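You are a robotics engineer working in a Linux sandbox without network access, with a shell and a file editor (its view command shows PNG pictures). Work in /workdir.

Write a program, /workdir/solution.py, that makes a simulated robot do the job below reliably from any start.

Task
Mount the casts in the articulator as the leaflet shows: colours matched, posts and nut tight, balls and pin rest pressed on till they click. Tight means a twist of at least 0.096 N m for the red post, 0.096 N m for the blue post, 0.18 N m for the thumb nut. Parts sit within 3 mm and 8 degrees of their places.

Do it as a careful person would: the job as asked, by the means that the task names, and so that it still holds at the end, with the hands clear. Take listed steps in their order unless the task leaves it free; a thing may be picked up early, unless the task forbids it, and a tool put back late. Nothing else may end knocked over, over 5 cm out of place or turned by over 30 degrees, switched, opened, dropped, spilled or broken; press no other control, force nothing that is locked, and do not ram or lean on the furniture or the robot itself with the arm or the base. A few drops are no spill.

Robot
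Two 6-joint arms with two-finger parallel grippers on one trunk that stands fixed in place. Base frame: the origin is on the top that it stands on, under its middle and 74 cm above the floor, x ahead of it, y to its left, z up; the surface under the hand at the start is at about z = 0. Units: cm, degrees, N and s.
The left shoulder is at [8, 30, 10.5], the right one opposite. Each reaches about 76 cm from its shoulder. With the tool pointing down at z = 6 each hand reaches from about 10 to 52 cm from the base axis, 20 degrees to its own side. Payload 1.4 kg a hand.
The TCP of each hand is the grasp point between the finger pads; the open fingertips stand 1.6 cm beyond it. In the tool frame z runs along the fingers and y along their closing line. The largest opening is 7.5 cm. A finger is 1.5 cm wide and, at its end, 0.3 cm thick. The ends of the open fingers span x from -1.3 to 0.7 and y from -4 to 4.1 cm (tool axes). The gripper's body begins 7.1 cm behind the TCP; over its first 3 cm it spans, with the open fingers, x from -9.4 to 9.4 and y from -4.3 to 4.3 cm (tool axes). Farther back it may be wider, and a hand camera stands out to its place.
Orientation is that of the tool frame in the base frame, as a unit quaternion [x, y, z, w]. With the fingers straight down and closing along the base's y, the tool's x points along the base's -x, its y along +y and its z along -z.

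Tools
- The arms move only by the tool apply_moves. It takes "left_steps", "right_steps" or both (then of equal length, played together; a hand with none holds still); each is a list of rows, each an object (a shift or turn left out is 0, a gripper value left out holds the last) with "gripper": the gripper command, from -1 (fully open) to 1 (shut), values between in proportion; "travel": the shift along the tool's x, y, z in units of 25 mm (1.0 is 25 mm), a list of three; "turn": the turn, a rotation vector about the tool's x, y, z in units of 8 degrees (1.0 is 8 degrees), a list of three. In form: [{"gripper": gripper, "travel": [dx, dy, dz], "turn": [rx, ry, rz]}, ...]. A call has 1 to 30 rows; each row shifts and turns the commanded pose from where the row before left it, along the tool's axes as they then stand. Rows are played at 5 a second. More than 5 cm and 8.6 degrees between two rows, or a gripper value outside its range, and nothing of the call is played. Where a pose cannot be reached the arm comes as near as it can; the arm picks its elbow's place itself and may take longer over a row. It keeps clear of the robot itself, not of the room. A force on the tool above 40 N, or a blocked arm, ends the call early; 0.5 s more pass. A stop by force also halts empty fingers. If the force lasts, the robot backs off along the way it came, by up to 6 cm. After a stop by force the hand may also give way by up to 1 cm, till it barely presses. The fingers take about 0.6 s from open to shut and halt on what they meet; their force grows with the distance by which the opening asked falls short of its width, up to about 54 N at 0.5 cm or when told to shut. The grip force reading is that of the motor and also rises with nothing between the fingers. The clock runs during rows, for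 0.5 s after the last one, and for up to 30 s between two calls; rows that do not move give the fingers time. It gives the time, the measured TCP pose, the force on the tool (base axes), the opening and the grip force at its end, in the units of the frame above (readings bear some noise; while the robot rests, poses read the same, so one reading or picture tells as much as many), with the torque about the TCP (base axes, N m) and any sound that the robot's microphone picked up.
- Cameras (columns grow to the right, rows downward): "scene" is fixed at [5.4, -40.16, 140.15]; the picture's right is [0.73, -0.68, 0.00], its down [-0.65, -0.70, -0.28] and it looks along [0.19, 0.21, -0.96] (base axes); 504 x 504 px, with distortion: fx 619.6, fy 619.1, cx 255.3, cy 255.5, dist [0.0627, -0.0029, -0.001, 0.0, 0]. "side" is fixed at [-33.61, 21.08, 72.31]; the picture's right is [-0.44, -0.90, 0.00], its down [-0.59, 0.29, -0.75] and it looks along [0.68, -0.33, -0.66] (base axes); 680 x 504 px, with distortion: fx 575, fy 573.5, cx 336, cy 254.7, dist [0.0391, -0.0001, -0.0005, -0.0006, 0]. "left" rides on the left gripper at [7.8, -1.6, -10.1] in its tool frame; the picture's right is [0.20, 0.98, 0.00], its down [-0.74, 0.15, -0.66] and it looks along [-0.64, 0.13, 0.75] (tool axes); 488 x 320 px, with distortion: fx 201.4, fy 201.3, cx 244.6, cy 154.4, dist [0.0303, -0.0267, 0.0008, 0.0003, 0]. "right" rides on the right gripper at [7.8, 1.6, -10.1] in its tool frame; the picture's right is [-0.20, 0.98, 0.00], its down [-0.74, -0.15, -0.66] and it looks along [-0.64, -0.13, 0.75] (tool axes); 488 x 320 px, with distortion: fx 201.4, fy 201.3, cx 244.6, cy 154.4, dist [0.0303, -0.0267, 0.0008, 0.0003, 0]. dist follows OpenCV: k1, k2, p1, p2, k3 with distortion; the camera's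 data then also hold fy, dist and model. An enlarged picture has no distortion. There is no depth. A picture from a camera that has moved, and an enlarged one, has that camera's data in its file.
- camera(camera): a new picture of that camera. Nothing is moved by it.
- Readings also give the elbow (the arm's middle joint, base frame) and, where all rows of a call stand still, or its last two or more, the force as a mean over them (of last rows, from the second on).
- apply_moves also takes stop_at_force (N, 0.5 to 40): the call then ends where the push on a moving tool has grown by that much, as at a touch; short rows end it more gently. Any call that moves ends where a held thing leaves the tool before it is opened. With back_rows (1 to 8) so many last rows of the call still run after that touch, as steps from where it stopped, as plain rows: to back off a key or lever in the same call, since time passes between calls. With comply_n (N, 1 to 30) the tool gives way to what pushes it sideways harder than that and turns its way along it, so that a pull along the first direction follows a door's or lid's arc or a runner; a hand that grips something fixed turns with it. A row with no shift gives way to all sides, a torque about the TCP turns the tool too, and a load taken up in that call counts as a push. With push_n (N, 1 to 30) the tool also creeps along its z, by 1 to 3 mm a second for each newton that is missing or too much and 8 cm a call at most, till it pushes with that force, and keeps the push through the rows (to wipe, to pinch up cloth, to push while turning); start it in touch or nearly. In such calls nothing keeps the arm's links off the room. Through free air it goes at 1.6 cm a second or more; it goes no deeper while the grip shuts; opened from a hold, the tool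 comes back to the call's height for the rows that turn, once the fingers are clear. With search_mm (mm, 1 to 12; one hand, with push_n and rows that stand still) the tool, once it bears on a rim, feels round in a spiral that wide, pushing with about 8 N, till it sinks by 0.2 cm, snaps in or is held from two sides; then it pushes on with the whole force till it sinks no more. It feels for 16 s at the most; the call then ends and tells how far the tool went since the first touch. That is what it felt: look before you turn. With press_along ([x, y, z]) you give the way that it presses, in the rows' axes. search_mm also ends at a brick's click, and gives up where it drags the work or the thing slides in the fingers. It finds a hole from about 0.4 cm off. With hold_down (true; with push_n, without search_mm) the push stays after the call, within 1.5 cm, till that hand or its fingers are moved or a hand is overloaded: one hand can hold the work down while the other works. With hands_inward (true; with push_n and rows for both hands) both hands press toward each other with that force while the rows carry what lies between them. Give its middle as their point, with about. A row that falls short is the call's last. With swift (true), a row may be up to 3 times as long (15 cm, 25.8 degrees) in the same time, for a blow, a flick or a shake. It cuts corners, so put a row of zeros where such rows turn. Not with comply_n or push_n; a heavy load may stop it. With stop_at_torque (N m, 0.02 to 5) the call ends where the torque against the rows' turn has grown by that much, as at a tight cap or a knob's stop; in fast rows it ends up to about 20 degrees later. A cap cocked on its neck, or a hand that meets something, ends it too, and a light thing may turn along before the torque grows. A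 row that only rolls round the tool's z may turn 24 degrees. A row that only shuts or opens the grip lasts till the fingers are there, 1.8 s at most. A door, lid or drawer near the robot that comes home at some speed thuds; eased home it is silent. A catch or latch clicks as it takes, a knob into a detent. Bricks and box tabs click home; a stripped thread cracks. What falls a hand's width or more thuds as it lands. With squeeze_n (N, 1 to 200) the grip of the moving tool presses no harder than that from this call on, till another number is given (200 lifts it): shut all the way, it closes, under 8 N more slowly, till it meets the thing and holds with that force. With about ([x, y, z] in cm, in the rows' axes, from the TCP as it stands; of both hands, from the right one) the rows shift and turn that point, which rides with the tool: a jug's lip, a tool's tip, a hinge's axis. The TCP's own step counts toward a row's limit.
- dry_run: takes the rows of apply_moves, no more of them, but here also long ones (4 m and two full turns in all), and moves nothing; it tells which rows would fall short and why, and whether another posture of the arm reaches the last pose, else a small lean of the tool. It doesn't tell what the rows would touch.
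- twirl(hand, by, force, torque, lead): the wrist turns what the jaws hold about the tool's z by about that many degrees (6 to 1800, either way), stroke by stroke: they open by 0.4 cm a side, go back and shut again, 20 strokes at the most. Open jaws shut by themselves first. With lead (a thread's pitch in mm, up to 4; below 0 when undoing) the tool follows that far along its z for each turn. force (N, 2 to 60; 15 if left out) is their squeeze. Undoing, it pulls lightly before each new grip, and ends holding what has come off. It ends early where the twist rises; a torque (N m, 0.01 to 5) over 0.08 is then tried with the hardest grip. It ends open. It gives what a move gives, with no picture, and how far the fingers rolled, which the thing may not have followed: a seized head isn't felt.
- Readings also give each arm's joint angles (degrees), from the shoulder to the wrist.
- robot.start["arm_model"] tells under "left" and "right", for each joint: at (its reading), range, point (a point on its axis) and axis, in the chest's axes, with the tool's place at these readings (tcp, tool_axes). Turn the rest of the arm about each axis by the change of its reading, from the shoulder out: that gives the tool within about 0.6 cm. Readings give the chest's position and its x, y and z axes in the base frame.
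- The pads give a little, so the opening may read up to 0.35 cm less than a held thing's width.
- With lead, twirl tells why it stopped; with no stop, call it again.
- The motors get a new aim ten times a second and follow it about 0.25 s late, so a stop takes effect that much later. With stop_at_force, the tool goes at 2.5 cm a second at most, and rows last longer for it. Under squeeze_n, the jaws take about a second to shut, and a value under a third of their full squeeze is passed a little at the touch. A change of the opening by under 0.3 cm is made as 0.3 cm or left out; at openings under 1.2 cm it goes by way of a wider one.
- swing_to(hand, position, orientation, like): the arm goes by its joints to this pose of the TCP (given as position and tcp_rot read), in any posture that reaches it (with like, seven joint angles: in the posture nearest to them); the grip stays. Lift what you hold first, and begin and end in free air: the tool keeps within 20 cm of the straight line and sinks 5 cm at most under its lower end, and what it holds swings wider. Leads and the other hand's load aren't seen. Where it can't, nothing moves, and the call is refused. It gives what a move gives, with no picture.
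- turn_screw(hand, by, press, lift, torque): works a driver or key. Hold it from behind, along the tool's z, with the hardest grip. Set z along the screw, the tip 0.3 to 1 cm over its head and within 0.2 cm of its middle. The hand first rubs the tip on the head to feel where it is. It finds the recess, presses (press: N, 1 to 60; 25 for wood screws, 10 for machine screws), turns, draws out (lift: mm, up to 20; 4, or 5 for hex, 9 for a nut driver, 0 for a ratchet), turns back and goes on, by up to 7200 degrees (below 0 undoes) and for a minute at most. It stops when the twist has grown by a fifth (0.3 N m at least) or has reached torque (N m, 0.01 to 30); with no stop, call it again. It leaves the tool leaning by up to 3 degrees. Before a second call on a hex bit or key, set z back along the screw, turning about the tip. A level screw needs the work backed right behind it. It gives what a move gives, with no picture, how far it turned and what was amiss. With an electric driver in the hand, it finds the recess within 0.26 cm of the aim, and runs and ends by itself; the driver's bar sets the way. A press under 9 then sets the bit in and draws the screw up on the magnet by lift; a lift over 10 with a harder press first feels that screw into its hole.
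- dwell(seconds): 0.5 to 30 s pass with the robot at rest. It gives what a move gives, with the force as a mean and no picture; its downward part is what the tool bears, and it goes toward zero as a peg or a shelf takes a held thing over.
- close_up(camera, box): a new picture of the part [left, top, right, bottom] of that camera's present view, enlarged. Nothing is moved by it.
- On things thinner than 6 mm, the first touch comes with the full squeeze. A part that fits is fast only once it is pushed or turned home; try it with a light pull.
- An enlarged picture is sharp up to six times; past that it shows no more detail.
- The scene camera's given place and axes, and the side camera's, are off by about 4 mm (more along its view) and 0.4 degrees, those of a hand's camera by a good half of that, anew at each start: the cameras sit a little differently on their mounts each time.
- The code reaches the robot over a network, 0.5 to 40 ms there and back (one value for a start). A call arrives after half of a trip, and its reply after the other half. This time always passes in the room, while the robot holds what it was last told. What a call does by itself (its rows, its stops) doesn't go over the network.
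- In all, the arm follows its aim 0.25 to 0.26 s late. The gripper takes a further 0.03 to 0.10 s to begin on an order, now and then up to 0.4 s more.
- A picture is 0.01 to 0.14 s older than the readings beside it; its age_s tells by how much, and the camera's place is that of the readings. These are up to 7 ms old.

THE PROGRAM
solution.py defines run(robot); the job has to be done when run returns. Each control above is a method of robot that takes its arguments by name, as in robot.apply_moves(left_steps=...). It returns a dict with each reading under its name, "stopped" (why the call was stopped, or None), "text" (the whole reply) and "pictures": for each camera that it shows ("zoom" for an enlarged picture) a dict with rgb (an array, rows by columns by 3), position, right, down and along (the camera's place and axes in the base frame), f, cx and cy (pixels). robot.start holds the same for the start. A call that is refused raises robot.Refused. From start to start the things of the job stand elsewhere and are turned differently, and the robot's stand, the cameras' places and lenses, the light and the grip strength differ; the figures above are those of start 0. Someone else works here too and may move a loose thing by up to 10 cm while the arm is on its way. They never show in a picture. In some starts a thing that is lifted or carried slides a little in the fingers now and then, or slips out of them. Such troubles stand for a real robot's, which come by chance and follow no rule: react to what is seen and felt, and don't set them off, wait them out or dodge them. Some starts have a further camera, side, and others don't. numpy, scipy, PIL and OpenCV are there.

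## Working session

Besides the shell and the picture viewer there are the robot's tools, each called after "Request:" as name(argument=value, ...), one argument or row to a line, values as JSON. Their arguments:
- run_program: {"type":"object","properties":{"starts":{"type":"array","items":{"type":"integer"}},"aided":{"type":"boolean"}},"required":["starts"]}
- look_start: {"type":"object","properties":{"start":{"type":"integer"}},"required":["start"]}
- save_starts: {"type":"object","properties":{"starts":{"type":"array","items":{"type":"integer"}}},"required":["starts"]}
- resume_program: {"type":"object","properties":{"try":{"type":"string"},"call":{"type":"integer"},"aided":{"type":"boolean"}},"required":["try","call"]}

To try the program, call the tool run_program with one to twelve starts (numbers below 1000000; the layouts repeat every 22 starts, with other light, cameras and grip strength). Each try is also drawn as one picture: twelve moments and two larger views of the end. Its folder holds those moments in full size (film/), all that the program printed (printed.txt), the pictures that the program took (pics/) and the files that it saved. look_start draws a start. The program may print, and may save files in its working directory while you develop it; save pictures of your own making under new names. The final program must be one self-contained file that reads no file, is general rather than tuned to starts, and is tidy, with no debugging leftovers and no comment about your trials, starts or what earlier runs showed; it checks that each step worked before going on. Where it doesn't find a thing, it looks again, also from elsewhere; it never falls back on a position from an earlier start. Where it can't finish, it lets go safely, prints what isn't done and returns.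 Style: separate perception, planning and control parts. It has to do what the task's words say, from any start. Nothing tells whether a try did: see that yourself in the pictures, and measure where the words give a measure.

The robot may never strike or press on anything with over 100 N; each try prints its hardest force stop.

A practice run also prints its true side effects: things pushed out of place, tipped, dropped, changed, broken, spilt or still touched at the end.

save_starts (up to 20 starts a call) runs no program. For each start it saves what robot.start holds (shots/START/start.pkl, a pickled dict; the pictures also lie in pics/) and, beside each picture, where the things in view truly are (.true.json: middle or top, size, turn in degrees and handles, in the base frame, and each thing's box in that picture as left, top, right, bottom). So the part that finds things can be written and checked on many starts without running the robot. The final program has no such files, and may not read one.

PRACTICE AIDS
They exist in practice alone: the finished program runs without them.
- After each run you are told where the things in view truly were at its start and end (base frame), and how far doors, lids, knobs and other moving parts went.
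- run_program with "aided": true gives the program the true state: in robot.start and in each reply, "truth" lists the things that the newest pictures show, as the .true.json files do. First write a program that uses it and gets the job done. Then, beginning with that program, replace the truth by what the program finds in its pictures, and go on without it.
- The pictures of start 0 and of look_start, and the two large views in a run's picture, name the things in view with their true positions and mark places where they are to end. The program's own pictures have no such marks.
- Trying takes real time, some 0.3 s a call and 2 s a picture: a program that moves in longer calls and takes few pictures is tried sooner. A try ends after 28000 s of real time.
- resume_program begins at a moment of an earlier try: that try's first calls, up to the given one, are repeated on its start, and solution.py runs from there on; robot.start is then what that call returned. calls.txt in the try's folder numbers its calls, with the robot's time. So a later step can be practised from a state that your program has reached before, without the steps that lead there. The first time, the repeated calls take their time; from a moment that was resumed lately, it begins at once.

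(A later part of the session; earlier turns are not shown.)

```bash
cd /workdir && sed -n 1,300p src/h_skills.py
```

```text
# ======================================================================================
# Control: taking, placing, screwing and pressing
# ======================================================================================

PITCH, HARDEST = 0.1, 200
WRIST_FRICTION = 0.08
STACK = "lower cast", "wax bite", "upper cast", "orange plate"
LOOKOUTS = 16
TIP = (0, 0, 1.55)
PECKS = 10


class Hunt:
    """Where a part goes on, counted from where it seems to; each miss makes a spot less likely."""
    SPOTS = level(grid_of([(-0.45, -0.45), (0.46, 0.46)], 0.03), 0)

    def __init__(self):
        self.odds = self.near(np.zeros(3), 0.16)

    def near(self, spots, width=0.09):
        return np.exp(-(norm(self.SPOTS - spots) / width) ** 2 / 2)

    def best(self):
        return self.SPOTS[(self.near(self.SPOTS[:, None]) @ self.odds).argmax()]

    def missed(self, *spots):
        for spot in spots:
            self.odds *= 1 - 0.7 * self.near(spot)


class Bench:
    """The robot at its table, with the skills that the job is made of."""

    def __init__(self, robot):
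        self.belief = Belief()
        for side in SIDES:
            chain = Chain(robot.start["arm_model"][side], np.array(robot.start["chest position"]))
            self.belief.add_hand(side, chain, robot.start)
        self.eyes = Eyes(robot, self.belief)
        self.finder = Finder(self.belief, self.eyes)
        self.planner = Planner(self.belief, self.finder)
        self.arms = {side: Arm(robot, side, self.belief, self.eyes, self.planner.guards[side]) for side in SIDES}
        self.calibrated, self.turned, self.leg, self.base_slid = set(), {}, None, False

    def go(self, arm, joints, opening=None):
        if joints is None:
            raise Trouble(f"the {arm.side} arm does not reach there")
        for name in self.planner.held(arm.side):
            self.belief.sag(name, 0.07)
        arm.travel(self.planner.route(arm.side, joints, max(arm.opening, opening or 0)), opening)
        for name in self.planner.held(arm.side):
            self.belief.sag(name, 0.07)
            self.loosen_in_hand(name, (0.02, 0.005, 0.02), (0.1, 0.5, 0.1))

    def go_over(self, arm, T, height, opening=None):
        """Go to well over a pose, and at least to a little over this height above it."""
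        self.go(arm, self.planner.over(arm.side, T, height + np.array([2.5, 1.5, 0.8]), opening or arm.opening), opening)
        if T[2, 3] < 7:
            self.look_round(arm)

    def look_round(self, arm):
        """Before a hand goes down among loose things, make sure that none of them has been moved."""
        near = [n for n in self.belief.known(self.finder.loose()) if norm((self.belief.pose(n) - arm.pose)[:2, 3]) < 24]
        for camera in ("scene", arm.side):
            for name in self.finder.gone(camera, near):
                raise Unseen(name)

    def park(self, arm, posture):
        if norm(arm.hand.joints - posture) > 5 * DEG:
            self.go(arm, posture)

    def use(self, side):
        """Get one arm ready for work: the other one out of its way, and its own errors measured."""
        arm = self.arms[side]
        other = SIDES[side == "left"]
        self.park(self.arms[other], self.planner.parked(other))
        self.planner.working = side
        if side not in self.calibrated and self.belief.known(["base"]):
            self.calibrate(arm)
        return arm

    def calibrate(self, arm):
        for roll in (0, 60, -60):
            joints = self.planner.viewpoint(arm.side, point(self.belief.pose("base"), SHAPES["base"].centre), roll)
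            if joints is not None:
                self.go(arm, joints, FULL_OPENING)
                self.eyes.see_fingers(arm.side)
                if not self.eyes.look(arm.side, ["base"])["base"].good and not roll:
                    raise Unseen("base")
        self.calibrated.add(arm.side)

    def lookouts(self):
        """Move the arms from one posture to the next; yields the camera that each one gives a new view.

        While it isn't known where the leaflet stands, the hands keep above its height.
        """
        yield "scene"
        if self.planner.working:
            yield self.planner.working
        for swings in ((0, 0), (-30, -30), (45, -30), (-30, 45)):
            for swing, side in sorted(zip(swings, SIDES)):
                home = PARKINGS[0] if self.belief.known(["leaflet"]) else RAISED
                posture = home + np.eye(6)[0] * swing * DEG
                with contextlib.suppress(Trouble):
                    self.park(self.arms[side], posture if self.planner.keeps_in(side, posture) else home)
            yield "scene"

    def look_down_on(self, spot, distance):
        """Bring the camera of the hand that gets there best over a spot, or near it; returns that camera."""
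        inward = unit(level(TABLE_MIDDLE, 0).mean(0) - spot) * (1, 1, 0)
        sides = sorted(SIDES, key=lambda side: abs(norm(self.arms[side].chain.foot - spot) - 30))
        for aim, side in itertools.product(spot + np.outer((0, 0.5, 1), distance * inward), sides):
            if self.planner.viewpoint(side, aim, 0, distance) is not None:
                opening = None if self.planner.held(side) else FULL_OPENING
                self.go(self.use(side), self.planner.viewpoint(side, aim, 0, distance), opening)
                return side
        raise Trouble("no hand gets a view there")

    def find(self, names):
        """Search for things till all are found; no hand goes looking for low scenery."""
        for name in names:
            self.finder.lose(name)
        for camera in self.lookouts():
            names = self.finder.search(camera, names)
            if not names:
                return
        for _ in range(LOOKOUTS):
            if set(names) - set(SCENERY[1:]):
                with contextlib.suppress(Trouble):
                    names = self.finder.search(self.look_down_on(self.finder.next_spot(), 18), names)
        if set(names) - set(SCENERY):
            raise Trouble(f"not found: {', '.join(names)}")

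    def loosen_in_hand(self, name, shift, turn):
        """Allow for a slide of a held part, given along the tool's axes."""
        back = adjoint(inverse(self.belief.frames[name].pose))
        self.belief.loosen(name, back @ spread(shift, turn) @ back.T)

    def sight(self, camera, name):
        """Look at a part that is to be taken; where it does not plainly match, search around there for it."""
        fit, T = self.eyes.look(camera, [name])[name], self.belief.pose(name)
        if fit.match < SURE_MATCH and self.belief.frames[name].parent is None:
            if name not in self.finder.search(camera, [name], T[:2, 3] + np.array([(-10, -10), (10, 10)])):
                gaps = [gap(self.belief.pose(name), T @ turn) for turn in alike(name, T)]
                if min(distance + 5 * angle for distance, angle in gaps) > 2:
                    raise Trouble(f"the {name} lies otherwise than was thought")
                return
            self.rest_on_table(name, T, T)
            fit = self.eyes.look(camera, [name])[name]
        if not fit.good:
            raise Unseen(name)

    def reach_for(self, arm, name, grip, lift):
        """Bring the open fingers around a part, looking at it on the way."""
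        def aim(height=0.0):
            return shifted(grip.on(self.belief.pose(name)), height * Z)

        over = self.corners(name)[:, 2].max() - carry(aim(), PAD)[:, 2].min()
        above = self.planner.eased(arm.side, aim(over + 2.5))
        aside = None if above is None else self.planner.aside(arm.side, above, grip.opening)
        if aside is not None:
            self.go(arm, aside, grip.opening)
            self.eyes.look(arm.side, [name])
        self.go_over(arm, aim(), over, grip.opening)
        self.sight(arm.side, name)
        arm.settle(aim(max(min(lift, over + 0.4), 0.6)), within=(0.3, 0.5), tries=3, pace=1.5)
        self.eyes.look(arm.side, [name])
        if "ball" in name and lies(self.belief.pose(name)):
            self.finder.check_dip(arm.side, name)
        arm.settle(aim(), within=(0.12, 0.1))
        self.eyes.look(arm.side, [name])
        arm.settle(aim(), within=(0.15, 0.12))

    def take(self, arm, step, grip):
        name = step.name
        lift = step.entry + 0.7 if self.belief.frames[name].parent == "base" else step.lift
        self.reach_for(arm, name, grip, lift)
        swing = gap(grip.on(self.belief.pose(name)), self.belief.pose(name) @ grip.pose)[1] / DEG
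        arm.fingers(0, squeeze_n=step.squeeze)
        if swing > 5:
            arm.call("dwell", seconds=0.5)
        if abs(arm.opening - grip.width) > 0.65:
            raise Trouble(f"the fingers missed the {name}")
        self.belief.hang(name, arm.side)
        self.loosen_in_hand(name, (0.04, 0.15, 0.03), (1.5, 0.7, 3.0))
        if swing > 5:
            self.belief.put(name, arm.side, inverse(grip.pose), spread(0.1, swing / 3))
        arm.glide(shifted(arm.pose, lift * Z))
        self.belief.sag(name, 0.07)
        self.eyes.look(arm.side, [name])
        if arm.opening < grip.width - 0.7:
            raise Trouble(f"the {name} slid out of the fingers")
        if name in IN_BOARD:
            self.rise(arm, 2.5)

    def tool_for(self, name, T):
        """Where the hand has to be for the part that it holds to be at T."""
        return T @ inverse(self.belief.frames[name].pose)

    def watch(self, arm, name, onto, wide=False):
        """Look at a held part and at what it goes onto."""
        foot = self.belief.pose(name)[:3, 3]
        around = foot + level(circle(10.0 if wide else 3.0), -min(foot[2], 5.0 if wide else 1.5))
        return self.eyes.look(arm.side, [name, *onto], np.vstack([self.corners(name), around]))

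    def watch_base(self, arm, step):
        """Take a wide look at a held part over its seat, and make sure that the articulator is still there."""
        fits = self.watch(arm, step.name, step.onto, wide=True)
        in_view = [fits[name] for name in self.finder.family("base") if name in fits and fits[name].length > 5]
        if in_view and not any(fit.good for fit in in_view):
            raise Unseen("base")

    def corners(self, name):
        return carry(self.belief.pose(name), SHAPES[name].corners)

    def hold_at(self, arm, name, T, within=0.06, tries=3):
        arm.settle(self.tool_for(name, T), self.belief.frames[name].pose[:3, 3], (within, 0.15), tries)

    def line_up(self, arm, name, onto, goal, height):
        """Hold a part that high over its goal, till the cameras agree."""
        for attempt in range(4):
            self.hold_at(arm, name, shifted(goal(), height * Z))
            self.watch(arm, name, onto)
            if attempt == 0:
                self.eyes.look("scene", [name, *onto], np.vstack([self.corners(name), self.corners("base")]))
            miss = step_of(inverse(goal()) @ self.belief.pose(name))
            if norm(miss[:2]) < 0.08 and norm(miss[3:]) < 1.2 * DEG:
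                return

    def height(self, name, goal):
        return self.belief.pose(name)[2, 3] - goal()[2, 3]

    def sink(self, arm, step, goal, aside):
        """Lower a part under a light push till it stops."""
        name, stalls = step.name, 0
        height = self.height(name, goal)
        while height > step.rest + 0.1:
            inside = height < step.entry - 0.3
            here = (self.belief.pose(name)[:3, 3] - goal()[:3, 3]) * (1, 1, 0)
            stride = (0.5 if stalls else 1.5) if inside else max(height - step.entry, 0) + 0.5
            target = (here / 2 if inside else aside) + max(height - stride, step.rest - 0.3) * Z
            arm.glide(self.tool_for(name, shifted(goal(), target)), 0.3, learn=False)
            self.loosen_in_hand(name, 0.02, 0.5)
            self.watch(arm, name, step.onto)
            before, height = height, self.height(name, goal)
            stalls = stalls + 1 if height > before - 0.1 else 0
            held_up = height > target[2] + 0.3 and abs(height - step.entry) < 0.2
            if held_up or stalls > (2 if inside and height > step.rest + step.leeway else 0):
                break

    def push_on(self, arm, step, goal, aside):
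        """Push a part that has stopped, a little harder each time, till it is well on; returns whether it is on."""
        name = step.name
        stall = height = self.height(name, goal)
        T, foot = self.tool_for(name, shifted(goal(), aside + (stall - 0.1) * Z)), self.belief.frames[name].pose[:3, 3]
        for force in range(3, step.push + 1, 3):
            if height > step.rest + 0.25:
                arm.bear_down(T, foot, force)
                self.loosen_in_hand(name, 0.02, 0.5)
                self.watch(arm, name, step.onto)
                height = self.height(name, goal)
        if height != stall:
            arm.relax()
        return height < max(step.rest + step.leeway, min(stall, step.entry + 0.2) - 0.35)

    def lower(self, arm, step, goal):
        """Line a held part up over its goal and lower it; where it lands on a rim, try around that spot."""
        name = step.name
        self.go_over(arm, self.tool_for(name, goal()), step.entry)
        self.watch_base(arm, step)
        arm.glide(self.tool_for(name, shifted(goal(), (step.entry + 0.7) * Z)))
        self.watch_base(arm, step)
        hunt = Hunt()
        for _ in range(PECKS):
            aside = hunt.best()
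            self.line_up(arm, name, step.onto, lambda: shifted(goal(), aside), step.entry + 0.3)
            self.sink(arm, step, goal, aside)
            if self.push_on(arm, step, goal, aside):
                return
            hunt.missed(aside, (self.belief.pose(name)[:3, 3] - goal()[:3, 3]) * (1, 1, 0))
            arm.glide(shifted(arm.pose, (step.entry + 0.4 - self.height(name, goal)) * Z), learn=False)
        raise Trouble(f"the {name} does not go on")

    def set_down(self, arm, name, T):
        """Stand or lay a held part on the table."""
        self.go_over(arm, self.tool_for(name, T), 0)
        self.watch(arm, name, ())
        self.hold_at(arm, name, shifted(T, 0.8 * Z), 0.2, 2)
        for depth in (0.1, 0.45, 0.8, 1.15):
            before = arm.pose[2, 3]
            arm.glide(self.tool_for(name, shifted(T, -depth * Z)), 0.3, learn=False)
            if depth > 0.1 and arm.pose[2, 3] > before - 0.18:
                break
        landed = shifted(self.belief.pose(name), -self.height(name, lambda: T) * Z)
        upward = np.r_[landed[2, :3], 0, 0, 0]
        self.belief.absorb([(name, None, landed, np.outer(upward, upward) / 0.1 ** 2, np.zeros(6))])

    def let_go(self, arm, name, grip, parent, T):
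        """Open the fingers, so that the part comes to rest at the height and the lean of the pose T."""
        belief = self.belief
```

```bash
cd /workdir && sed -n 300,580p src/h_skills.py
```

```text
        belief = self.belief
        arm.fingers(grip.opening)
        belief.hang(name, parent)
        fall = max(belief.pose(name)[2, 3] - T[2, 3], 0)
        belief.frames[name].pose = shifted(belief.frames[name].pose, -fall * Z)
        belief.loosen(name, spread((0.1, 0.1, 0.06 + fall / 2), (1.5, 1.5, 2.0 * (name not in ROUND_PARTS))))
        self.rise_off(arm, name)

    def rise_off(self, arm, name):
        self.rise(arm, self.corners(name)[:, 2].max() - carry(arm.pose, PAD)[:, 2].min() + 1.0)

    def rise(self, arm, height):
        joints = self.planner.eased(arm.side, shifted(arm.pose, height * Z))
        with contextlib.suppress(Halted):
            arm.glide(shifted(arm.pose, height * Z) if joints is None else arm.hand.true_pose(joints))

    def seat(self, step):
        """Where a part belongs: on what it goes onto, as that truly stands."""
        base, under = self.belief.pose("base"), step.onto[0]
        foot = np.add(step.seat, step.entry * Z)
        astray = point(self.belief.pose(under) @ inverse(SEATS[under]), foot) - point(base, foot)
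        if under in ROUND_PARTS:
            astray = point(self.belief.pose(under), (0, 0, foot[2] - SEATS[under][2, 3])) - point(base, foot)
        return shifted(base @ SEATS[step.name], astray * (1, 1, 0))

    def rest_on_table(self, name, T, like):
        """Believe a part to be about at T, with the height and the lean of the pose like."""
        T = pose((*T[:2, 3], like[2, 3]), rot(yaw_of(T @ inverse(like)) * Z) @ like[:3, :3])
        self.belief.put(name, None, T, spread(0.01, 0.1))
        self.belief.stir(name, 0.3, 3)

    def leave(self, name, leg):
        """Put a held part down on the table."""
        arm = self.use(leg.side)
        self.set_down(arm, name, leg.goal)
        self.let_go(arm, name, leg.grip, None, leg.goal)
        self.rest_on_table(name, self.belief.pose(name), leg.goal)
        self.eyes.look(arm.side, [name])

    def slide_base(self, leg):
        arm = self.use(leg.side)
        self.reach_for(arm, "base", leg.grip, 1.5)
        arm.fingers(0, squeeze_n=40)
        self.belief.hang("base", arm.side)
        self.base_slid = True
        try:
            arm.settle(self.tool_for("base", shifted(leg.goal, 0.1 * Z)), within=(0.4, 0.4), tries=2, pace=0.5)
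        finally:
            self.let_go(arm, "base", leg.grip, None, leg.goal)
            self.rest_on_table("base", self.belief.pose("base"), leg.goal)
            self.eyes.look(arm.side, ["base"])

    def inspect(self, name):
        """Take a near look at a loose part."""
        self.sight(self.look_down_on(point(self.belief.pose(name), SHAPES[name].centre), 10), name)

    def fetch(self, step):
        """Get a part into a grip in which it can go to its seat."""
        for _ in range(4):
            leg = self.planner.next_leg(step, self.seat(step))
            if leg is None:
                self.inspect(step.name)
                raise Trouble(f"no hand can bring the {step.name} to its place")
            self.leg = leg
            self.take(self.use(leg.side), step, leg.grip)
            if leg.last:
                return
            self.leave(step.name, leg)
        raise Trouble(f"no good grip on the {step.name}")

    def place(self, step):
        """Put the held part on its seat, and make sure that it is there."""
        name, arm = step.name, self.use(self.leg.side)
        for one in self.arms.values():
            one.clicked = False
        turn = flat_pose(0, 0, yaw_of(inverse(self.seat(step)) @ self.leg.goal))
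        if name not in ROUND_PARTS:
            turn = min(alike(name, np.eye(4)), key=lambda one: gap(one, turn)[1])
        self.lower(arm, step, lambda: self.seat(step) @ turn)
        self.let_go(arm, name, self.leg.grip, "base", shifted(self.seat(step), step.rest * Z))
        self.check_seated(arm, step)

    def astray(self, step):
        """How far a part is off its seat: sideways, in height and by its turn."""
        T = inverse(self.seat(step)) @ self.belief.pose(step.name)
        turns = [flat_pose(0, 0, yaw_of(T))] if step.name in ROUND_PARTS else alike(step.name, T)
        return norm(T[:2, 3]), T[2, 3], min(gap(T, turn)[1] for turn in turns)

    def views_of(self, arm, name):
        """Yields cameras that see a thing, the hand's from one side after the other."""
        yield arm.side
        yield "scene"
        for roll in (0, 60, -60):
            joints = self.planner.viewpoint(arm.side, point(self.belief.pose(name), SHAPES[name].centre), roll)
            if joints is not None:
                self.go(arm, joints)
                yield arm.side

    def check_seated(self, arm, step):
        name, match = step.name, 0
        for camera in self.views_of(arm, name):
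            fit = self.eyes.look(camera, [name, *step.onto], self.corners(name))[name]
            match = max(match, fit.match * (fit.length > 1))
            if fit.good:
                break
        if match < 0.33:
            raise Unseen(name)
        aside, height, turn = self.astray(step)
        if aside > 0.4 or height > step.rest + 0.4 or turn > 8 * DEG:
            raise Trouble(f"the {name} does not sit right")
        self.bed_in(step, step.rest)

    def bed_in(self, step, height):
        """Take in that a part stands upright over its seat, at this height."""
        T = shifted(self.seat(step), height * Z)
        T = T @ flat_pose(0, 0, yaw_of(inverse(T) @ self.belief.pose(step.name)))
        self.belief.insist(step.name, "base", inverse(self.belief.pose("base")) @ T, 0.08, (0.7, 0.7, 90))

    def click_on(self, step):
        if not any(arm.clicked for arm in self.arms.values()):
            self.press(step)
        self.belief.loosen(step.name, spread((0, 0, 0.3), 0))
        self.bed_in(step, 0)

    def press(self, step):
        """Press a part down with the fingertips, harder and harder till it clicks."""
        name = step.name
        way = self.planner.somehow(lambda: self.planner.approach(name, PRESSES[name]))
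        if way is None:
            raise Trouble(f"no hand can press the {name}")
        side, grip = way
        arm = self.use(side)

        def aim(height):
            return shifted(self.belief.pose(name) @ grip.pose, height * Z)

        self.go_over(arm, aim(0), 0, grip.opening)
        self.eyes.look(side, [name, *step.onto], self.corners(name))
        for height in (0.5, 0.3):
            arm.settle(aim(height), TIP, (0.1, 0.15), 3)
            self.eyes.look(side, [name, *step.onto], self.corners(name))
        with contextlib.suppress(Trouble):
            for force in range(0, 37, 4):
                arm.bear_down(aim(-0.2), TIP, force)
                if arm.clicked:
                    break
        arm.regain_aim()
        self.rise(arm, 2.5)
        if not arm.clicked:
            raise Trouble(f"the {name} did not click")


class Screwing:
    """One hand at work on a part that sits on its thread. Angles count clockwise."""

    def __init__(self, bench, step):
        self.bench, self.belief, self.step, self.name = bench, bench.belief, step, step.name
        way = bench.planner.somehow(lambda: bench.planner.sweep(self.name, self.thread(), SCREW_GRIPS[self.name]))
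        if way is None:
            raise Trouble(f"no hand can turn the {self.name}")
        side, self.grip, self.reach = way
        self.arm, self.friction = bench.use(side), WRIST_FRICTION
        bench.turned.setdefault(self.name, 0.0)

    @property
    def to_go(self):
        return self.step.turns * TURN - self.bench.turned[self.name]

    def thread(self):
        """The pose of the part, with the base's axes."""
        return pose(self.belief.pose(self.name)[:3, 3], self.belief.pose("base")[:3, :3])

    def come(self):
        grip = replace(self.grip, pose=inverse(self.belief.pose(self.name)) @ self.thread() @ self.grip.pose)
        self.bench.reach_for(self.arm, self.name, grip, 0.6)

    def clamp(self, squeeze):
        self.arm.fingers(0, squeeze_n=squeeze)
        if abs(self.arm.opening - self.grip.width) > 0.6:
            raise Unseen(self.name)

    def turn(self, start, end, sunk=-0.02, push=0.0):
        if start != end:
            angles = np.linspace(start, end, int(abs(end - start) / (8 * DEG)) + 2)
            spiral = pose(np.outer(angles * PITCH / TURN + sunk, -Z), rot(np.outer(angles, -Z)))
            self.arm.trace(self.thread() @ spiral @ self.grip.pose, push)

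    def stroke(self, start, end, squeeze=HARDEST, push=0.0):
        """Grip at one angle, turn to another, let go and return; gives the twist met."""
        bench, arm, step = self.bench, self.arm, self.step
        self.turn(0, start)
        self.clamp(squeeze)
        self.turn(start, end, 0.08 * (end > start), push)
        twist = arm.twist
        bench.turned[self.name] += end - start
        if push > 0:
            arm.relax()
        arm.fingers(self.grip.opening)
        self.turn(end, 0)
        self.belief.loosen(self.name, spread((0.02, 0.02, 0.08), (0.2, 0.2, 0)))
        self.belief.stir("base", 0.05, 0.5)
        bench.watch(arm, self.name, step.onto)
        bench.bed_in(step, step.rest * max(self.to_go / (step.turns * TURN), 0))
        arm.settle(self.thread() @ self.grip.pose, within=(0.15, 0.15), tries=2)
        return twist

    def run_down(self):
        """Turn the part to just short of its seat, and learn what twist the wrist reads by its own friction."""
        angle = self.to_go - 0.25 * TURN
        count = int(np.ceil(angle / self.reach))
        self.friction = np.median([self.stroke(0, angle / count, 20) for _ in range(count)] or [self.friction])

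    def tighten(self, push=0.0):
        """Turn with the hardest grip till the twist has risen enough twice."""
        tight = 0
        while tight < 2 and self.to_go > -3 * TURN:
            twist = self.stroke(0, min(self.reach, max(self.to_go + 45 * DEG, 50 * DEG)), push=push)
            tight += twist - self.friction > self.step.twist
        self.bench.turned[self.name] = self.step.turns * TURN
        if not tight:
            raise Trouble(f"the {self.name} does not get tight")

    def run(self):
        self.come()
        self.run_down()
        self.tighten()
        self.bench.rise_off(self.arm, self.name)


class StackScrewing(Screwing):
    """Screws the nut on, which drags the loose stack of casts round with it and shifts it in its play."""

    def stack_yaw(self):
        for name in STACK:
            self.belief.stir(name, 0.1, 7)
        for camera in (self.arm.side, "scene"):
            self.bench.eyes.look(camera, ["upper cast", "upper arm", self.name], self.bench.corners("upper cast"))
        return yaw_of(self.belief.relative("upper cast", "base")[0])

    def tighten(self, push=14.0):
        """Turning the nut back drags the stack back, and a push holds it there while the nut is turned home."""
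        yaw = self.stack_yaw()
        for _ in range(3):
            for _ in range(5):
                if yaw > 0:
                    break
                self.stroke(min(45 * DEG - 6 * yaw, self.reach), 0, push=-2.0)
                yaw = self.stack_yaw()
            super().tighten(push if yaw < 5.5 * DEG else push / 3)
            yaw = self.stack_yaw()
            if abs(yaw) < 4.5 * DEG:
                return
            self.stroke(min(90 * DEG, self.reach), 0)
            yaw = self.stack_yaw()
        super().tighten(push)

    def off_centre(self):
        names = ["upper arm", "beam", "base", self.name]
        for name in (*STACK, "upper arm", self.name):
            self.belief.stir(name, 0.15, 1)
        for camera in self.bench.views_of(self.arm, self.name):
            self.bench.eyes.look(camera, names)
        return (self.belief.pose("upper arm") - self.belief.pose("base") @ SEATS["upper arm"])[:3, 3] * (1, 1, 0)

    def run(self):
        super().run()
        for _ in range(3):
            off = self.off_centre()
            if norm(off) < 0.12:
                return
            self.come()
            self.clamp(20)
            self.arm.settle(shifted(self.arm.pose, -off), within=(0.05, 0.2), tries=3)
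            self.arm.fingers(self.grip.opening)
            self.bench.rise_off(self.arm, self.name)
```

```bash
cd /workdir && cat src/b_things.py src/f_steps.py && cat src/c_weyes.py
```

```text
def key_block(z, colour):
    return prism(mirrored((0.85, -0.9), (1.35, 0.9)), z, z + 0.6, colour, top=0.12)


def base_shape():
    plates = [prism(outline, 0.3, 1.5, "grey", 0.1, 0.1)
              for outline in (rectangle(-7.4, 7.4, 4.1, 7.5, 0.8), rectangle(-3.2, 3.2, -8.8, 4.4, 1.2))]
    studs = [prism(circle(0.3, x, 5.8), 1.5, 2.7, "grey", 0.08) for x in (-5.5, 5.5)]
    discs = [Mark(circle(1.3, x, 5.8), 1.5, colour) for x, colour in ((-5.5, "red"), (5.5, "blue"))]
    return Shape(plates + studs + [key_block(1.5, "grey"), prism(circle(0.5, 0, -6.8), 1.5, 2.2, "grey", 0.12)], discs)


def post_shape(colour):
    return Shape([prism(circle(0.9), 0, 6.75, colour), prism(circle(0.44), 6.75, 8.8, "grey", 0.12)])


def ball_shape(colour):
    return Shape([prism(circle(0.89), 0.03, 1.3, colour)], [Mark(circle(0.57), 0.03, colour, -1)], (1.88 * Z, 0.7))


def plate_shape(colour, top):
    return Shape([prism(circle(2.8), 0, 0.97, colour), top], [Mark(mirrored((0, -2.52), (0.42, -1.79)), 1.0, "white")])


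def upper_arm_shape():
    sockets = [prism(rectangle(x, x + 2.57, 4.5, 7.07, 0.25), 0, 1.58, "black") for x in (-6.8, 4.23)]
    bars = [prism(rectangle(-1.19, 1.19, -5.77, 4.6), 0.36, 1.18, "grey"),
            prism(rectangle(-4.23, 4.23, 4.6, 6.96), 0.36, 1.18, "grey")]
    holes = [Mark(circle(0.35), 1.18, "black"), Mark(circle(0.34, 0, -6.8), 1.58, "black")]
    return Shape(sockets + bars + [prism(circle(1.08, 0, -6.8), 0, 1.58, "grey")], holes)


CAST = mirrored((1.27, -2.8), (2.64, -1.19), (3.33, 1.77), (2.635, 2.79))
TEETH = mirrored((0.8, -2.0), (2.0, -1.2), (2.7, 0.2), (3.05, 1.7), (2.8, 2.2))
BITE = mirrored((0, -2.74), (1.45, -2.37), (2.7, -1.14), (3.3, 1.05), (3.04, 1.55), (0, 2.35))
SHEET = rectangle(-21, 21, 0, 30.3)
SHAPES = {
    "base": base_shape(),
    "board": Shape([prism(rectangle(-7.5, 7.5, -2.4, 2.4), 0, 0.8, "white"), prism(circle(1.1, 5.2), 0.8, 4.2, "white")],
                   [Mark(circle(0.46, 5.2), 4.2, "grey")]),
    "red post": post_shape("red"),
    "blue post": post_shape("blue"),
    "beam": Shape([prism(rectangle(-6.82, 6.82, -1.1, 1.1, 0.52), 0, 0.95, "grey")],
                  [Mark(circle(0.51, x), 0.97, "black") for x in (-5.5, 5.5)]),
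    "red ball": ball_shape("red"),
    "blue ball": ball_shape("blue"),
    "green plate": plate_shape("green", key_block(0.99, "green")),
    "pin rest": Shape([prism(circle(1.5), 0, 1.12, "white")], [Mark(circle(0.5), 1.2, "grey")]),
    "lower cast": Shape([prism(inset(CAST, 0.08), 0, 1.2, "white"), prism(CAST, 1.2, 2.28, "yellow"),
                         prism(TEETH, 2.27, 3.75, "yellow", drawn=False)]),
    "wax bite": Shape([prism(BITE, 0, 0.97, "pink")], [Mark(inset(BITE, 0.24), 0.97, "pink")]),
    "upper cast": Shape([prism(TEETH, -0.05, 1.31, "slate", drawn=False), prism(CAST, 1.3, 2.6, "slate"),
                         prism(inset(CAST, 0.03), 2.6, 3.68, "white"), key_block(3.69, "white")]),
    "orange plate": plate_shape("orange", prism(circle(0.29), 0.97, 3.0, "grey", 0.08)),
    "upper arm": upper_arm_shape(),
    "incisal pin": Shape([prism(circle(0.3), 0, 10.0, "grey"), prism(circle(0.71), 10.0, 11.58, "grey")]),
    "thumb nut": Shape([prism(circle(1.38), 0.55, 1.56, "black"), prism(circle(0.8), 0, 0.55, "black", drawn=False)],
                       [Mark(circle(0.42), 1.62, "black")]),
    "leaflet": Shape([prism(SHEET, -0.4, 0, "grey")]),
    "wax box": Shape([prism(rectangle(-9, 9, -4.5, 4.5), 0, 4, "red")], [Mark(rectangle(-9, 9, -4.5, -0.6), 4, "white")]),
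    "putty tub": Shape([prism(circle(4.5), 0, 1.3, "white"), prism(circle(4.5), 1.3, 5.8, "blue", 0.4),
                        prism(circle(4.1), 5.8, 7.5, "blue")]),
}
SCENERY = ("leaflet", "wax box", "putty tub")
IN_BOARD = {"red post": pose((-5.2, 0, 0.8)), "blue post": pose((0, 0, 0.8)), "incisal pin": pose((5.2, 0, 1.2))}
ROUND_PARTS = {"red post", "blue post", "red ball", "blue ball", "pin rest", "incisal pin", "thumb nut", "putty tub"}


def lies(T):
    return abs(T[2, 2]) < 0.45


def lying_pose(name, x, y, yaw, nod=0):
    """A round part on its side, with its middle over (x, y) and its top towards yaw, dipped by nod degrees."""
    shape = SHAPES[name]
    T = pose((x, y, 0), rot(yaw * Z) @ rot((nod + (87.6 if name == "incisal pin" else 90)) * DEG * Y)) @ pose(-shape.centre)
    return shifted(T, -carry(T, shape.corners)[:, 2].min() * Z)


def stances(name):
    """The ways in which a thing may rest on the table, with its middle over the origin."""
    upright = pose(rotation=rot(60 * DEG * X * (name == "leaflet")))
    upright = shifted(upright, -point(upright, SHAPES[name].centre) * (1, 1, 0))
    lying = lying_pose(name, 0, 0, 0)
    return [lying] if name == "incisal pin" else [lying, upright] if "post" in name or "ball" in name else [upright]


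def fingertips(opening):
    """The ends of the fingers, as their hand's camera sees them."""
    def solid(side, *rings, drawn=True):
        return Solid(np.array([level(rectangle(back, front, *sorted(side * (opening / 2 + np.array(across)))), z)
                               for z, back, front, across in rings]), "black", drawn)

    tip = (-1.0, -2.46, 0.67, (0, 0.63)), (0.14, -1.7, 0.52, (0, 0.39)), (1.46, -0.5, 0.57, (0, 0.26))
    root = [(z, -3.5, 0.7, (-0.1, 1.2)) for z in (-3.0, -0.9)]
    return Shape([solid(side, *rings, drawn=rings is tip) for side in (1, -1) for rings in (tip, root)])


def hand_shape(opening, margin=0.2):
    """The fingers and the hand's body, a little enlarged: they hide what is behind them."""
    def finger(side):
        rings = [level(rectangle(left - margin, 0.55 + margin,
                                 *sorted((side * (opening / 2 - margin / 2), side * (opening / 2 + thick + margin)))), z)
                 for z, left, thick in ((-4.7, -9.4, 2.4), (1.6 + margin, -1.0, 0.3))]
        return Solid(np.array(rings), "black", drawn=False)

    return Shape([finger(1), finger(-1), prism(rectangle(-9.4, 1, -6.5, 6.5), -8, -4.5, "black")])
# ======================================================================================
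# Planning: the leaflet's steps
# ======================================================================================


@dataclass
class Step:
    """How one part goes on. Its seat is given in the base's frame, and the heights count from there.

    The part first meets what it goes onto at the height entry, and sinks to the height rest;
    it counts as on where it stops no more than leeway above that. A tight one takes a push (N).
    One that is screwed goes on by so many turns, till it bears the twist (N m).
    """
    name: str
    seat: tuple
    onto: tuple
    entry: float
    rest: float = 0.0
    leeway: float = 0.35
    push: int = 0
    lift: float = 1.5
    squeeze: float = 20.0
    pressed: bool = False
    turns: int = 0
    twist: float = 0.0


STEPS = [
    Step("blue post", (5.5, 5.8, 1.5), ("base",), 1.2, 0.42, lift=2.0, squeeze=25, turns=4, twist=0.096),
    Step("red post", (-5.5, 5.8, 1.5), ("base",), 1.2, 0.42, lift=2.0, squeeze=25, turns=4, twist=0.096),
    Step("beam", (0, 5.8, 8.3), ("base", "red post", "blue post"), 2.0, squeeze=30),
    Step("blue ball", (5.5, 5.8, 9.3), ("blue post", "beam"), 1.0, 0.2, 0.4, push=9, squeeze=35, pressed=True),
    Step("red ball", (-5.5, 5.8, 9.3), ("red post", "beam"), 1.0, 0.2, 0.4, push=9, squeeze=35, pressed=True),
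    Step("green plate", (0, 0, 1.5), ("base",), 0.6),
    Step("pin rest", (0, -6.8, 1.5), ("base",), 0.7, 0.2, pressed=True),
    Step("lower cast", (0, 0, 2.5), ("green plate",), 0.6),
    Step("wax bite", (0, 0.55, 5.8), ("lower cast",), 0.5, leeway=0.45, squeeze=4),
    Step("upper cast", (0, 0, 6.4), ("wax bite", "lower cast"), 0.7),
    Step("orange plate", (0, 0, 10.15), ("upper cast",), 0.6),
    Step("upper arm", (0, 0, 10.85), ("orange plate", "red ball", "blue ball"), 2.1, squeeze=40),
    Step("incisal pin", (0, -6.8, 2.7), ("upper arm",), 9.6, lift=3.5, squeeze=30),
    Step("thumb nut", (0, 0, 12.05), ("orange plate", "upper arm"), 1.15, 0.57, turns=6, twist=0.18),
]
SEATS = {"base": np.eye(4)} | {step.name: pose(step.seat) for step in STEPS}




# ======================================================================================
# Perception: looking at known things
# ======================================================================================

SIDES = ("left", "right")
SURE_MATCH = 0.58
SURPRISING = 20
MAST_POSE = pose((0, 0, 9), rot(-19 * DEG * Y))
MAST = Blob(np.array([(0, 0, 2, 5.2), (0, 0, 7, 4.2)] + [(*point(MAST_POSE, k * Z), 2.2) for k in range(0, 90, 2)]))


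class Eyes:
    """Takes enlarged pictures, fits the things in them and hands the result to the belief."""

    def __init__(self, robot, belief):
        self.robot, self.belief = robot, belief
        self.lenses = {name: Picture(robot.start["pictures"][name]) for name in SIDES + ("scene",)}
        self.openings = {side: robot.start[f"{side}_grip_width"] for side in SIDES}
        self.viewpoints, self.random = {}, np.random.default_rng(0)
        belief.put("scene camera", None, self.lenses["scene"].read_pose, spread((0.35, 0.35, 0.6), 0.35))
        for side in SIDES:
            mount = inverse(reading_pose(robot.start, side)) @ self.lenses[side].read_pose
            belief.put(f"{side} camera", side, mount, spread((0.22, 0.22, 0.3), 0.3))

    def picture(self, camera, points, margin):
        """An enlarged picture around points of the room, with a margin in cm."""
        lens = self.lenses[camera]
        seen = carry(inverse(self.belief.pose(f"{camera} camera")), points)
        pixels = lens.project(seen).clip(0, lens.size)
        reach = (pixels.max(0) - pixels.min(0)) / 2 + margin * lens.focal / max(np.median(seen[:, 2]), 5)
        half = lens.size / 2 * np.clip((2 * reach / lens.size).max(), 1 / 6, 0.995)
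        middle = np.clip((pixels.max(0) + pixels.min(0)) / 2, half + 0.1, lens.size - half - 0.1)
        reply = self.robot.close_up(camera=camera, box=np.r_[middle - half, middle + half].tolist())
        return Picture(reply["pictures"]["zoom"])

    def whole_picture(self, camera):
        reply = self.robot.close_up(camera=camera, box=[0, 0, *self.lenses[camera].size.tolist()])
        return Picture(reply["pictures"]["zoom"])

    def look(self, camera, names, focus=None):
        """Look at the named things, or at points of them; returns how well each one matched."""
        if focus is None:
            focus = np.vstack([carry(self.belief.pose(n), SHAPES[n].corners) for n in names])
        doubt = np.sqrt(self.belief.expect(names, f"{camera} camera")[1].diagonal().reshape(-1, 6)[:, :3].sum(1).max())
        return self.study(self.picture(camera, focus, 0.7 + 2.5 * doubt), camera, names)

    def see_fingers(self, side):
        """Learn how a hand's camera sits on its mount from where the fingertips show."""
        belief, frame, shape = self.belief, f"{side} camera", fingertips(self.openings[side])
        picture = self.picture(side, carry(belief.pose(side), shape.points), 1.0)
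        poses, covariance = belief.expect([side], frame)
        fit, = fit_shapes(picture, [shape], poses, covariance + spread(0.15, 0.3), groups=[[0]])
        finding = side, frame, fit.pose, np.linalg.inv(spread(0.07, 1.5)), np.zeros(6)
        if fit.match > SURE_MATCH and belief.surprise(*finding) < SURPRISING:
            belief.absorb([finding])
        return fit

    def arms_in(self, camera):
        """What hides things from a camera: the arms' shapes, with their poses in its frame."""
        back = inverse(self.belief.pose(f"{camera} camera"))
        shapes = [(hand_shape(self.openings[side]), back @ self.belief.pose(side)) for side in SIDES]
        shapes.append((MAST, back))
        for side, hand in self.belief.hands.items():
            if side != camera:
                balls = arm_balls(hand, side, hand.joints, self.openings[side])
                shapes.append((Blob(balls[(balls[:, 3] > 1.4) | (balls[:, 3] == 0.9)] + (0, 0, 0, 0.3)), back))
        return shapes

    def study(self, picture, camera, names):
        fits, subject = self.fit(picture, camera, names), names[0]
        if self.belief.root(subject) == camera and fits[subject].match < SURE_MATCH:
            if self.follow_slide(picture, camera, subject):
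                fits = self.fit(picture, camera, names)
        self.absorb(camera, fits, subject)
        return fits

    def follow_slide(self, picture, camera, name):
        """Whether a held part plainly matches farther down in the fingers; then the belief moves it there."""
        belief, shape = self.belief, SHAPES[name]
        (T,), covariance = belief.expect([name], f"{camera} camera")
        down, arms = -belief.pose(name)[2, :3], self.arms_in(camera)
        covariance = covariance + leeway(shape, T) + block_diag(0.2 ** 2 * np.outer(down, down), np.zeros((3, 3)))
        best = max((fit_shapes(picture, [shape], [T @ pose(slide * down)], covariance, arms)[0]
                    for slide in np.arange(0, 0.5 * shape.radius + 0.4, 0.35)), key=lambda fit: fit.match * fit.good)
        slide = step_of(inverse(T) @ best.pose)[:3] @ down
        if not best.good or best.match < SURE_MATCH or slide < 0.3:
            return False
        belief.frames[name].pose = belief.frames[name].pose @ pose(slide * down)
        belief.sag(name, 0.3)
        return True

    def fit(self, picture, camera, names):
        """Fit the named things, and the other parts in view, to a picture."""
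        belief, frame = self.belief, f"{camera} camera"
        back = inverse(belief.pose(frame))
        known = {n: back @ belief.pose(n) for n in belief.known(SHAPES)}
        fitted = [n for n, T in known.items() if n in names or n not in SCENERY and shows(picture, SHAPES[n], T)]
        fitted = sorted(fitted, key=lambda n: (n not in names, -SHAPES[n].radius))[:max(len(names), 7)]
        others = self.arms_in(camera) + [(SHAPES[n], T) for n, T in known.items() if n not in fitted]
        shapes, (poses, covariance) = [SHAPES[n] for n in fitted], belief.expect(fitted, frame)
        covariance = covariance + block_diag(*map(leeway, shapes, poses))
        named = [k for k, n in enumerate(fitted) if n in names]
        groups = [[k for k, n in enumerate(fitted) if belief.root(n) != camera]] + [[k] for k in named]
        best = None
        for widen, scatter in self._searches(covariance):
            doubt = widen ** 2 * covariance
            start = scatter * self.random.multivariate_normal(np.zeros(len(doubt)), doubt, check_valid="ignore", method="eigh")
            fits = fit_shapes(picture, shapes, poses, doubt, others, groups, start)
            score = sum(f.length * (f.match - 0.3) for f in fits) / (1 + 0.04 * widen)
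            if best is None or score > best[0]:
                best = score, fits
            if all(best[1][k].match > SURE_MATCH or best[1][k].length < 12 * (k > 0) for k in named):
                break
        return dict(zip(fitted, best[1]))

    @staticmethod
    def _searches(covariance):
        """For each search in turn: how much wider than the doubt it is, and how far off it sets out."""
        turn = np.sqrt(covariance.diagonal().reshape(-1, 6)[:, 3:].sum(1).max())
        count = 10 if turn > 4.5 * DEG else 3 if turn > 3 * DEG else 0
        return [(1, 0), (3, 0)] + [(1, 0.8)] * count

    def absorb(self, camera, fits, subject):
        """Hand fits to the belief. Like views err alike, so each thing has an image that is a little off it.

        A surprising fit counts only for the subject of the look and for things that plainly match.
        """
        belief, frame, findings = self.belief, f"{camera} camera", {}
        fits = {name: fit for name, fit in fits.items() if fit.good}
        for name, fit in fits.items():
            image, eye = f"{name} as {camera} sees it", inverse(fit.pose)[:3, 3]
            if image not in belief.frames:
                belief.put(image, name, np.eye(4), np.zeros((6, 6)))
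            change = norm(eye - self.viewpoints.get(image, -1e3 * eye)) / norm(eye - SHAPES[name].centre)
            self.viewpoints[image] = eye
            offness = np.linalg.inv(fit.information / 4 + np.linalg.inv(leeway(SHAPES[name], fit.pose)))
            belief.fade(image, 0.97 * np.exp(-change / 0.6), offness)
            findings[name] = image, frame, fit.pose, fit.information, fit.gradient
        for name, fit in fits.items():
            plain = fit.match > SURE_MATCH and (name == subject or belief.frames[name].parent is None and fit.length > 8)
            for size in 0.05 * 1.6 ** np.arange(8):
                if belief.surprise(*findings[name]) < SURPRISING:
                    break
                if not plain:
                    del findings[name]
                    break
                if belief.root(name):
                    belief.loosen(name, spread(size / 2, 12 * size))
                    belief.sag(name, 1.5 * size)
                elif belief.frames[name].parent or lies(belief.pose(name)):
                    belief.loosen(name, spread(size, 12 * size))
                else:
                    belief.stir(name, size, 4 * size)
                if camera in SIDES and belief.frames[name].parent is None:
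                    belief.shake(camera, size)
        if findings:
            belief.absorb(list(findings.values()))


def leeway(shape, T):
    """How far off a shape at the pose T in a camera's frame may seem to be; most of all in its distance."""
    sight = inverse(T)[:3, 3] - shape.centre
    covariance = spread(0.06, 0.07 / shape.radius / DEG)
    covariance[:3, :3] += np.outer(sight, sight) * (0.06 / shape.radius) ** 2
    about_centre = adjoint(pose(shape.centre))
    return about_centre @ covariance @ about_centre.T


def shows(picture, shape, T):
    corners = carry(T, shape.corners[::3])
    return (picture.inside(picture.project(corners)) & (corners[:, 2] > 3)).mean() > 0.15
```

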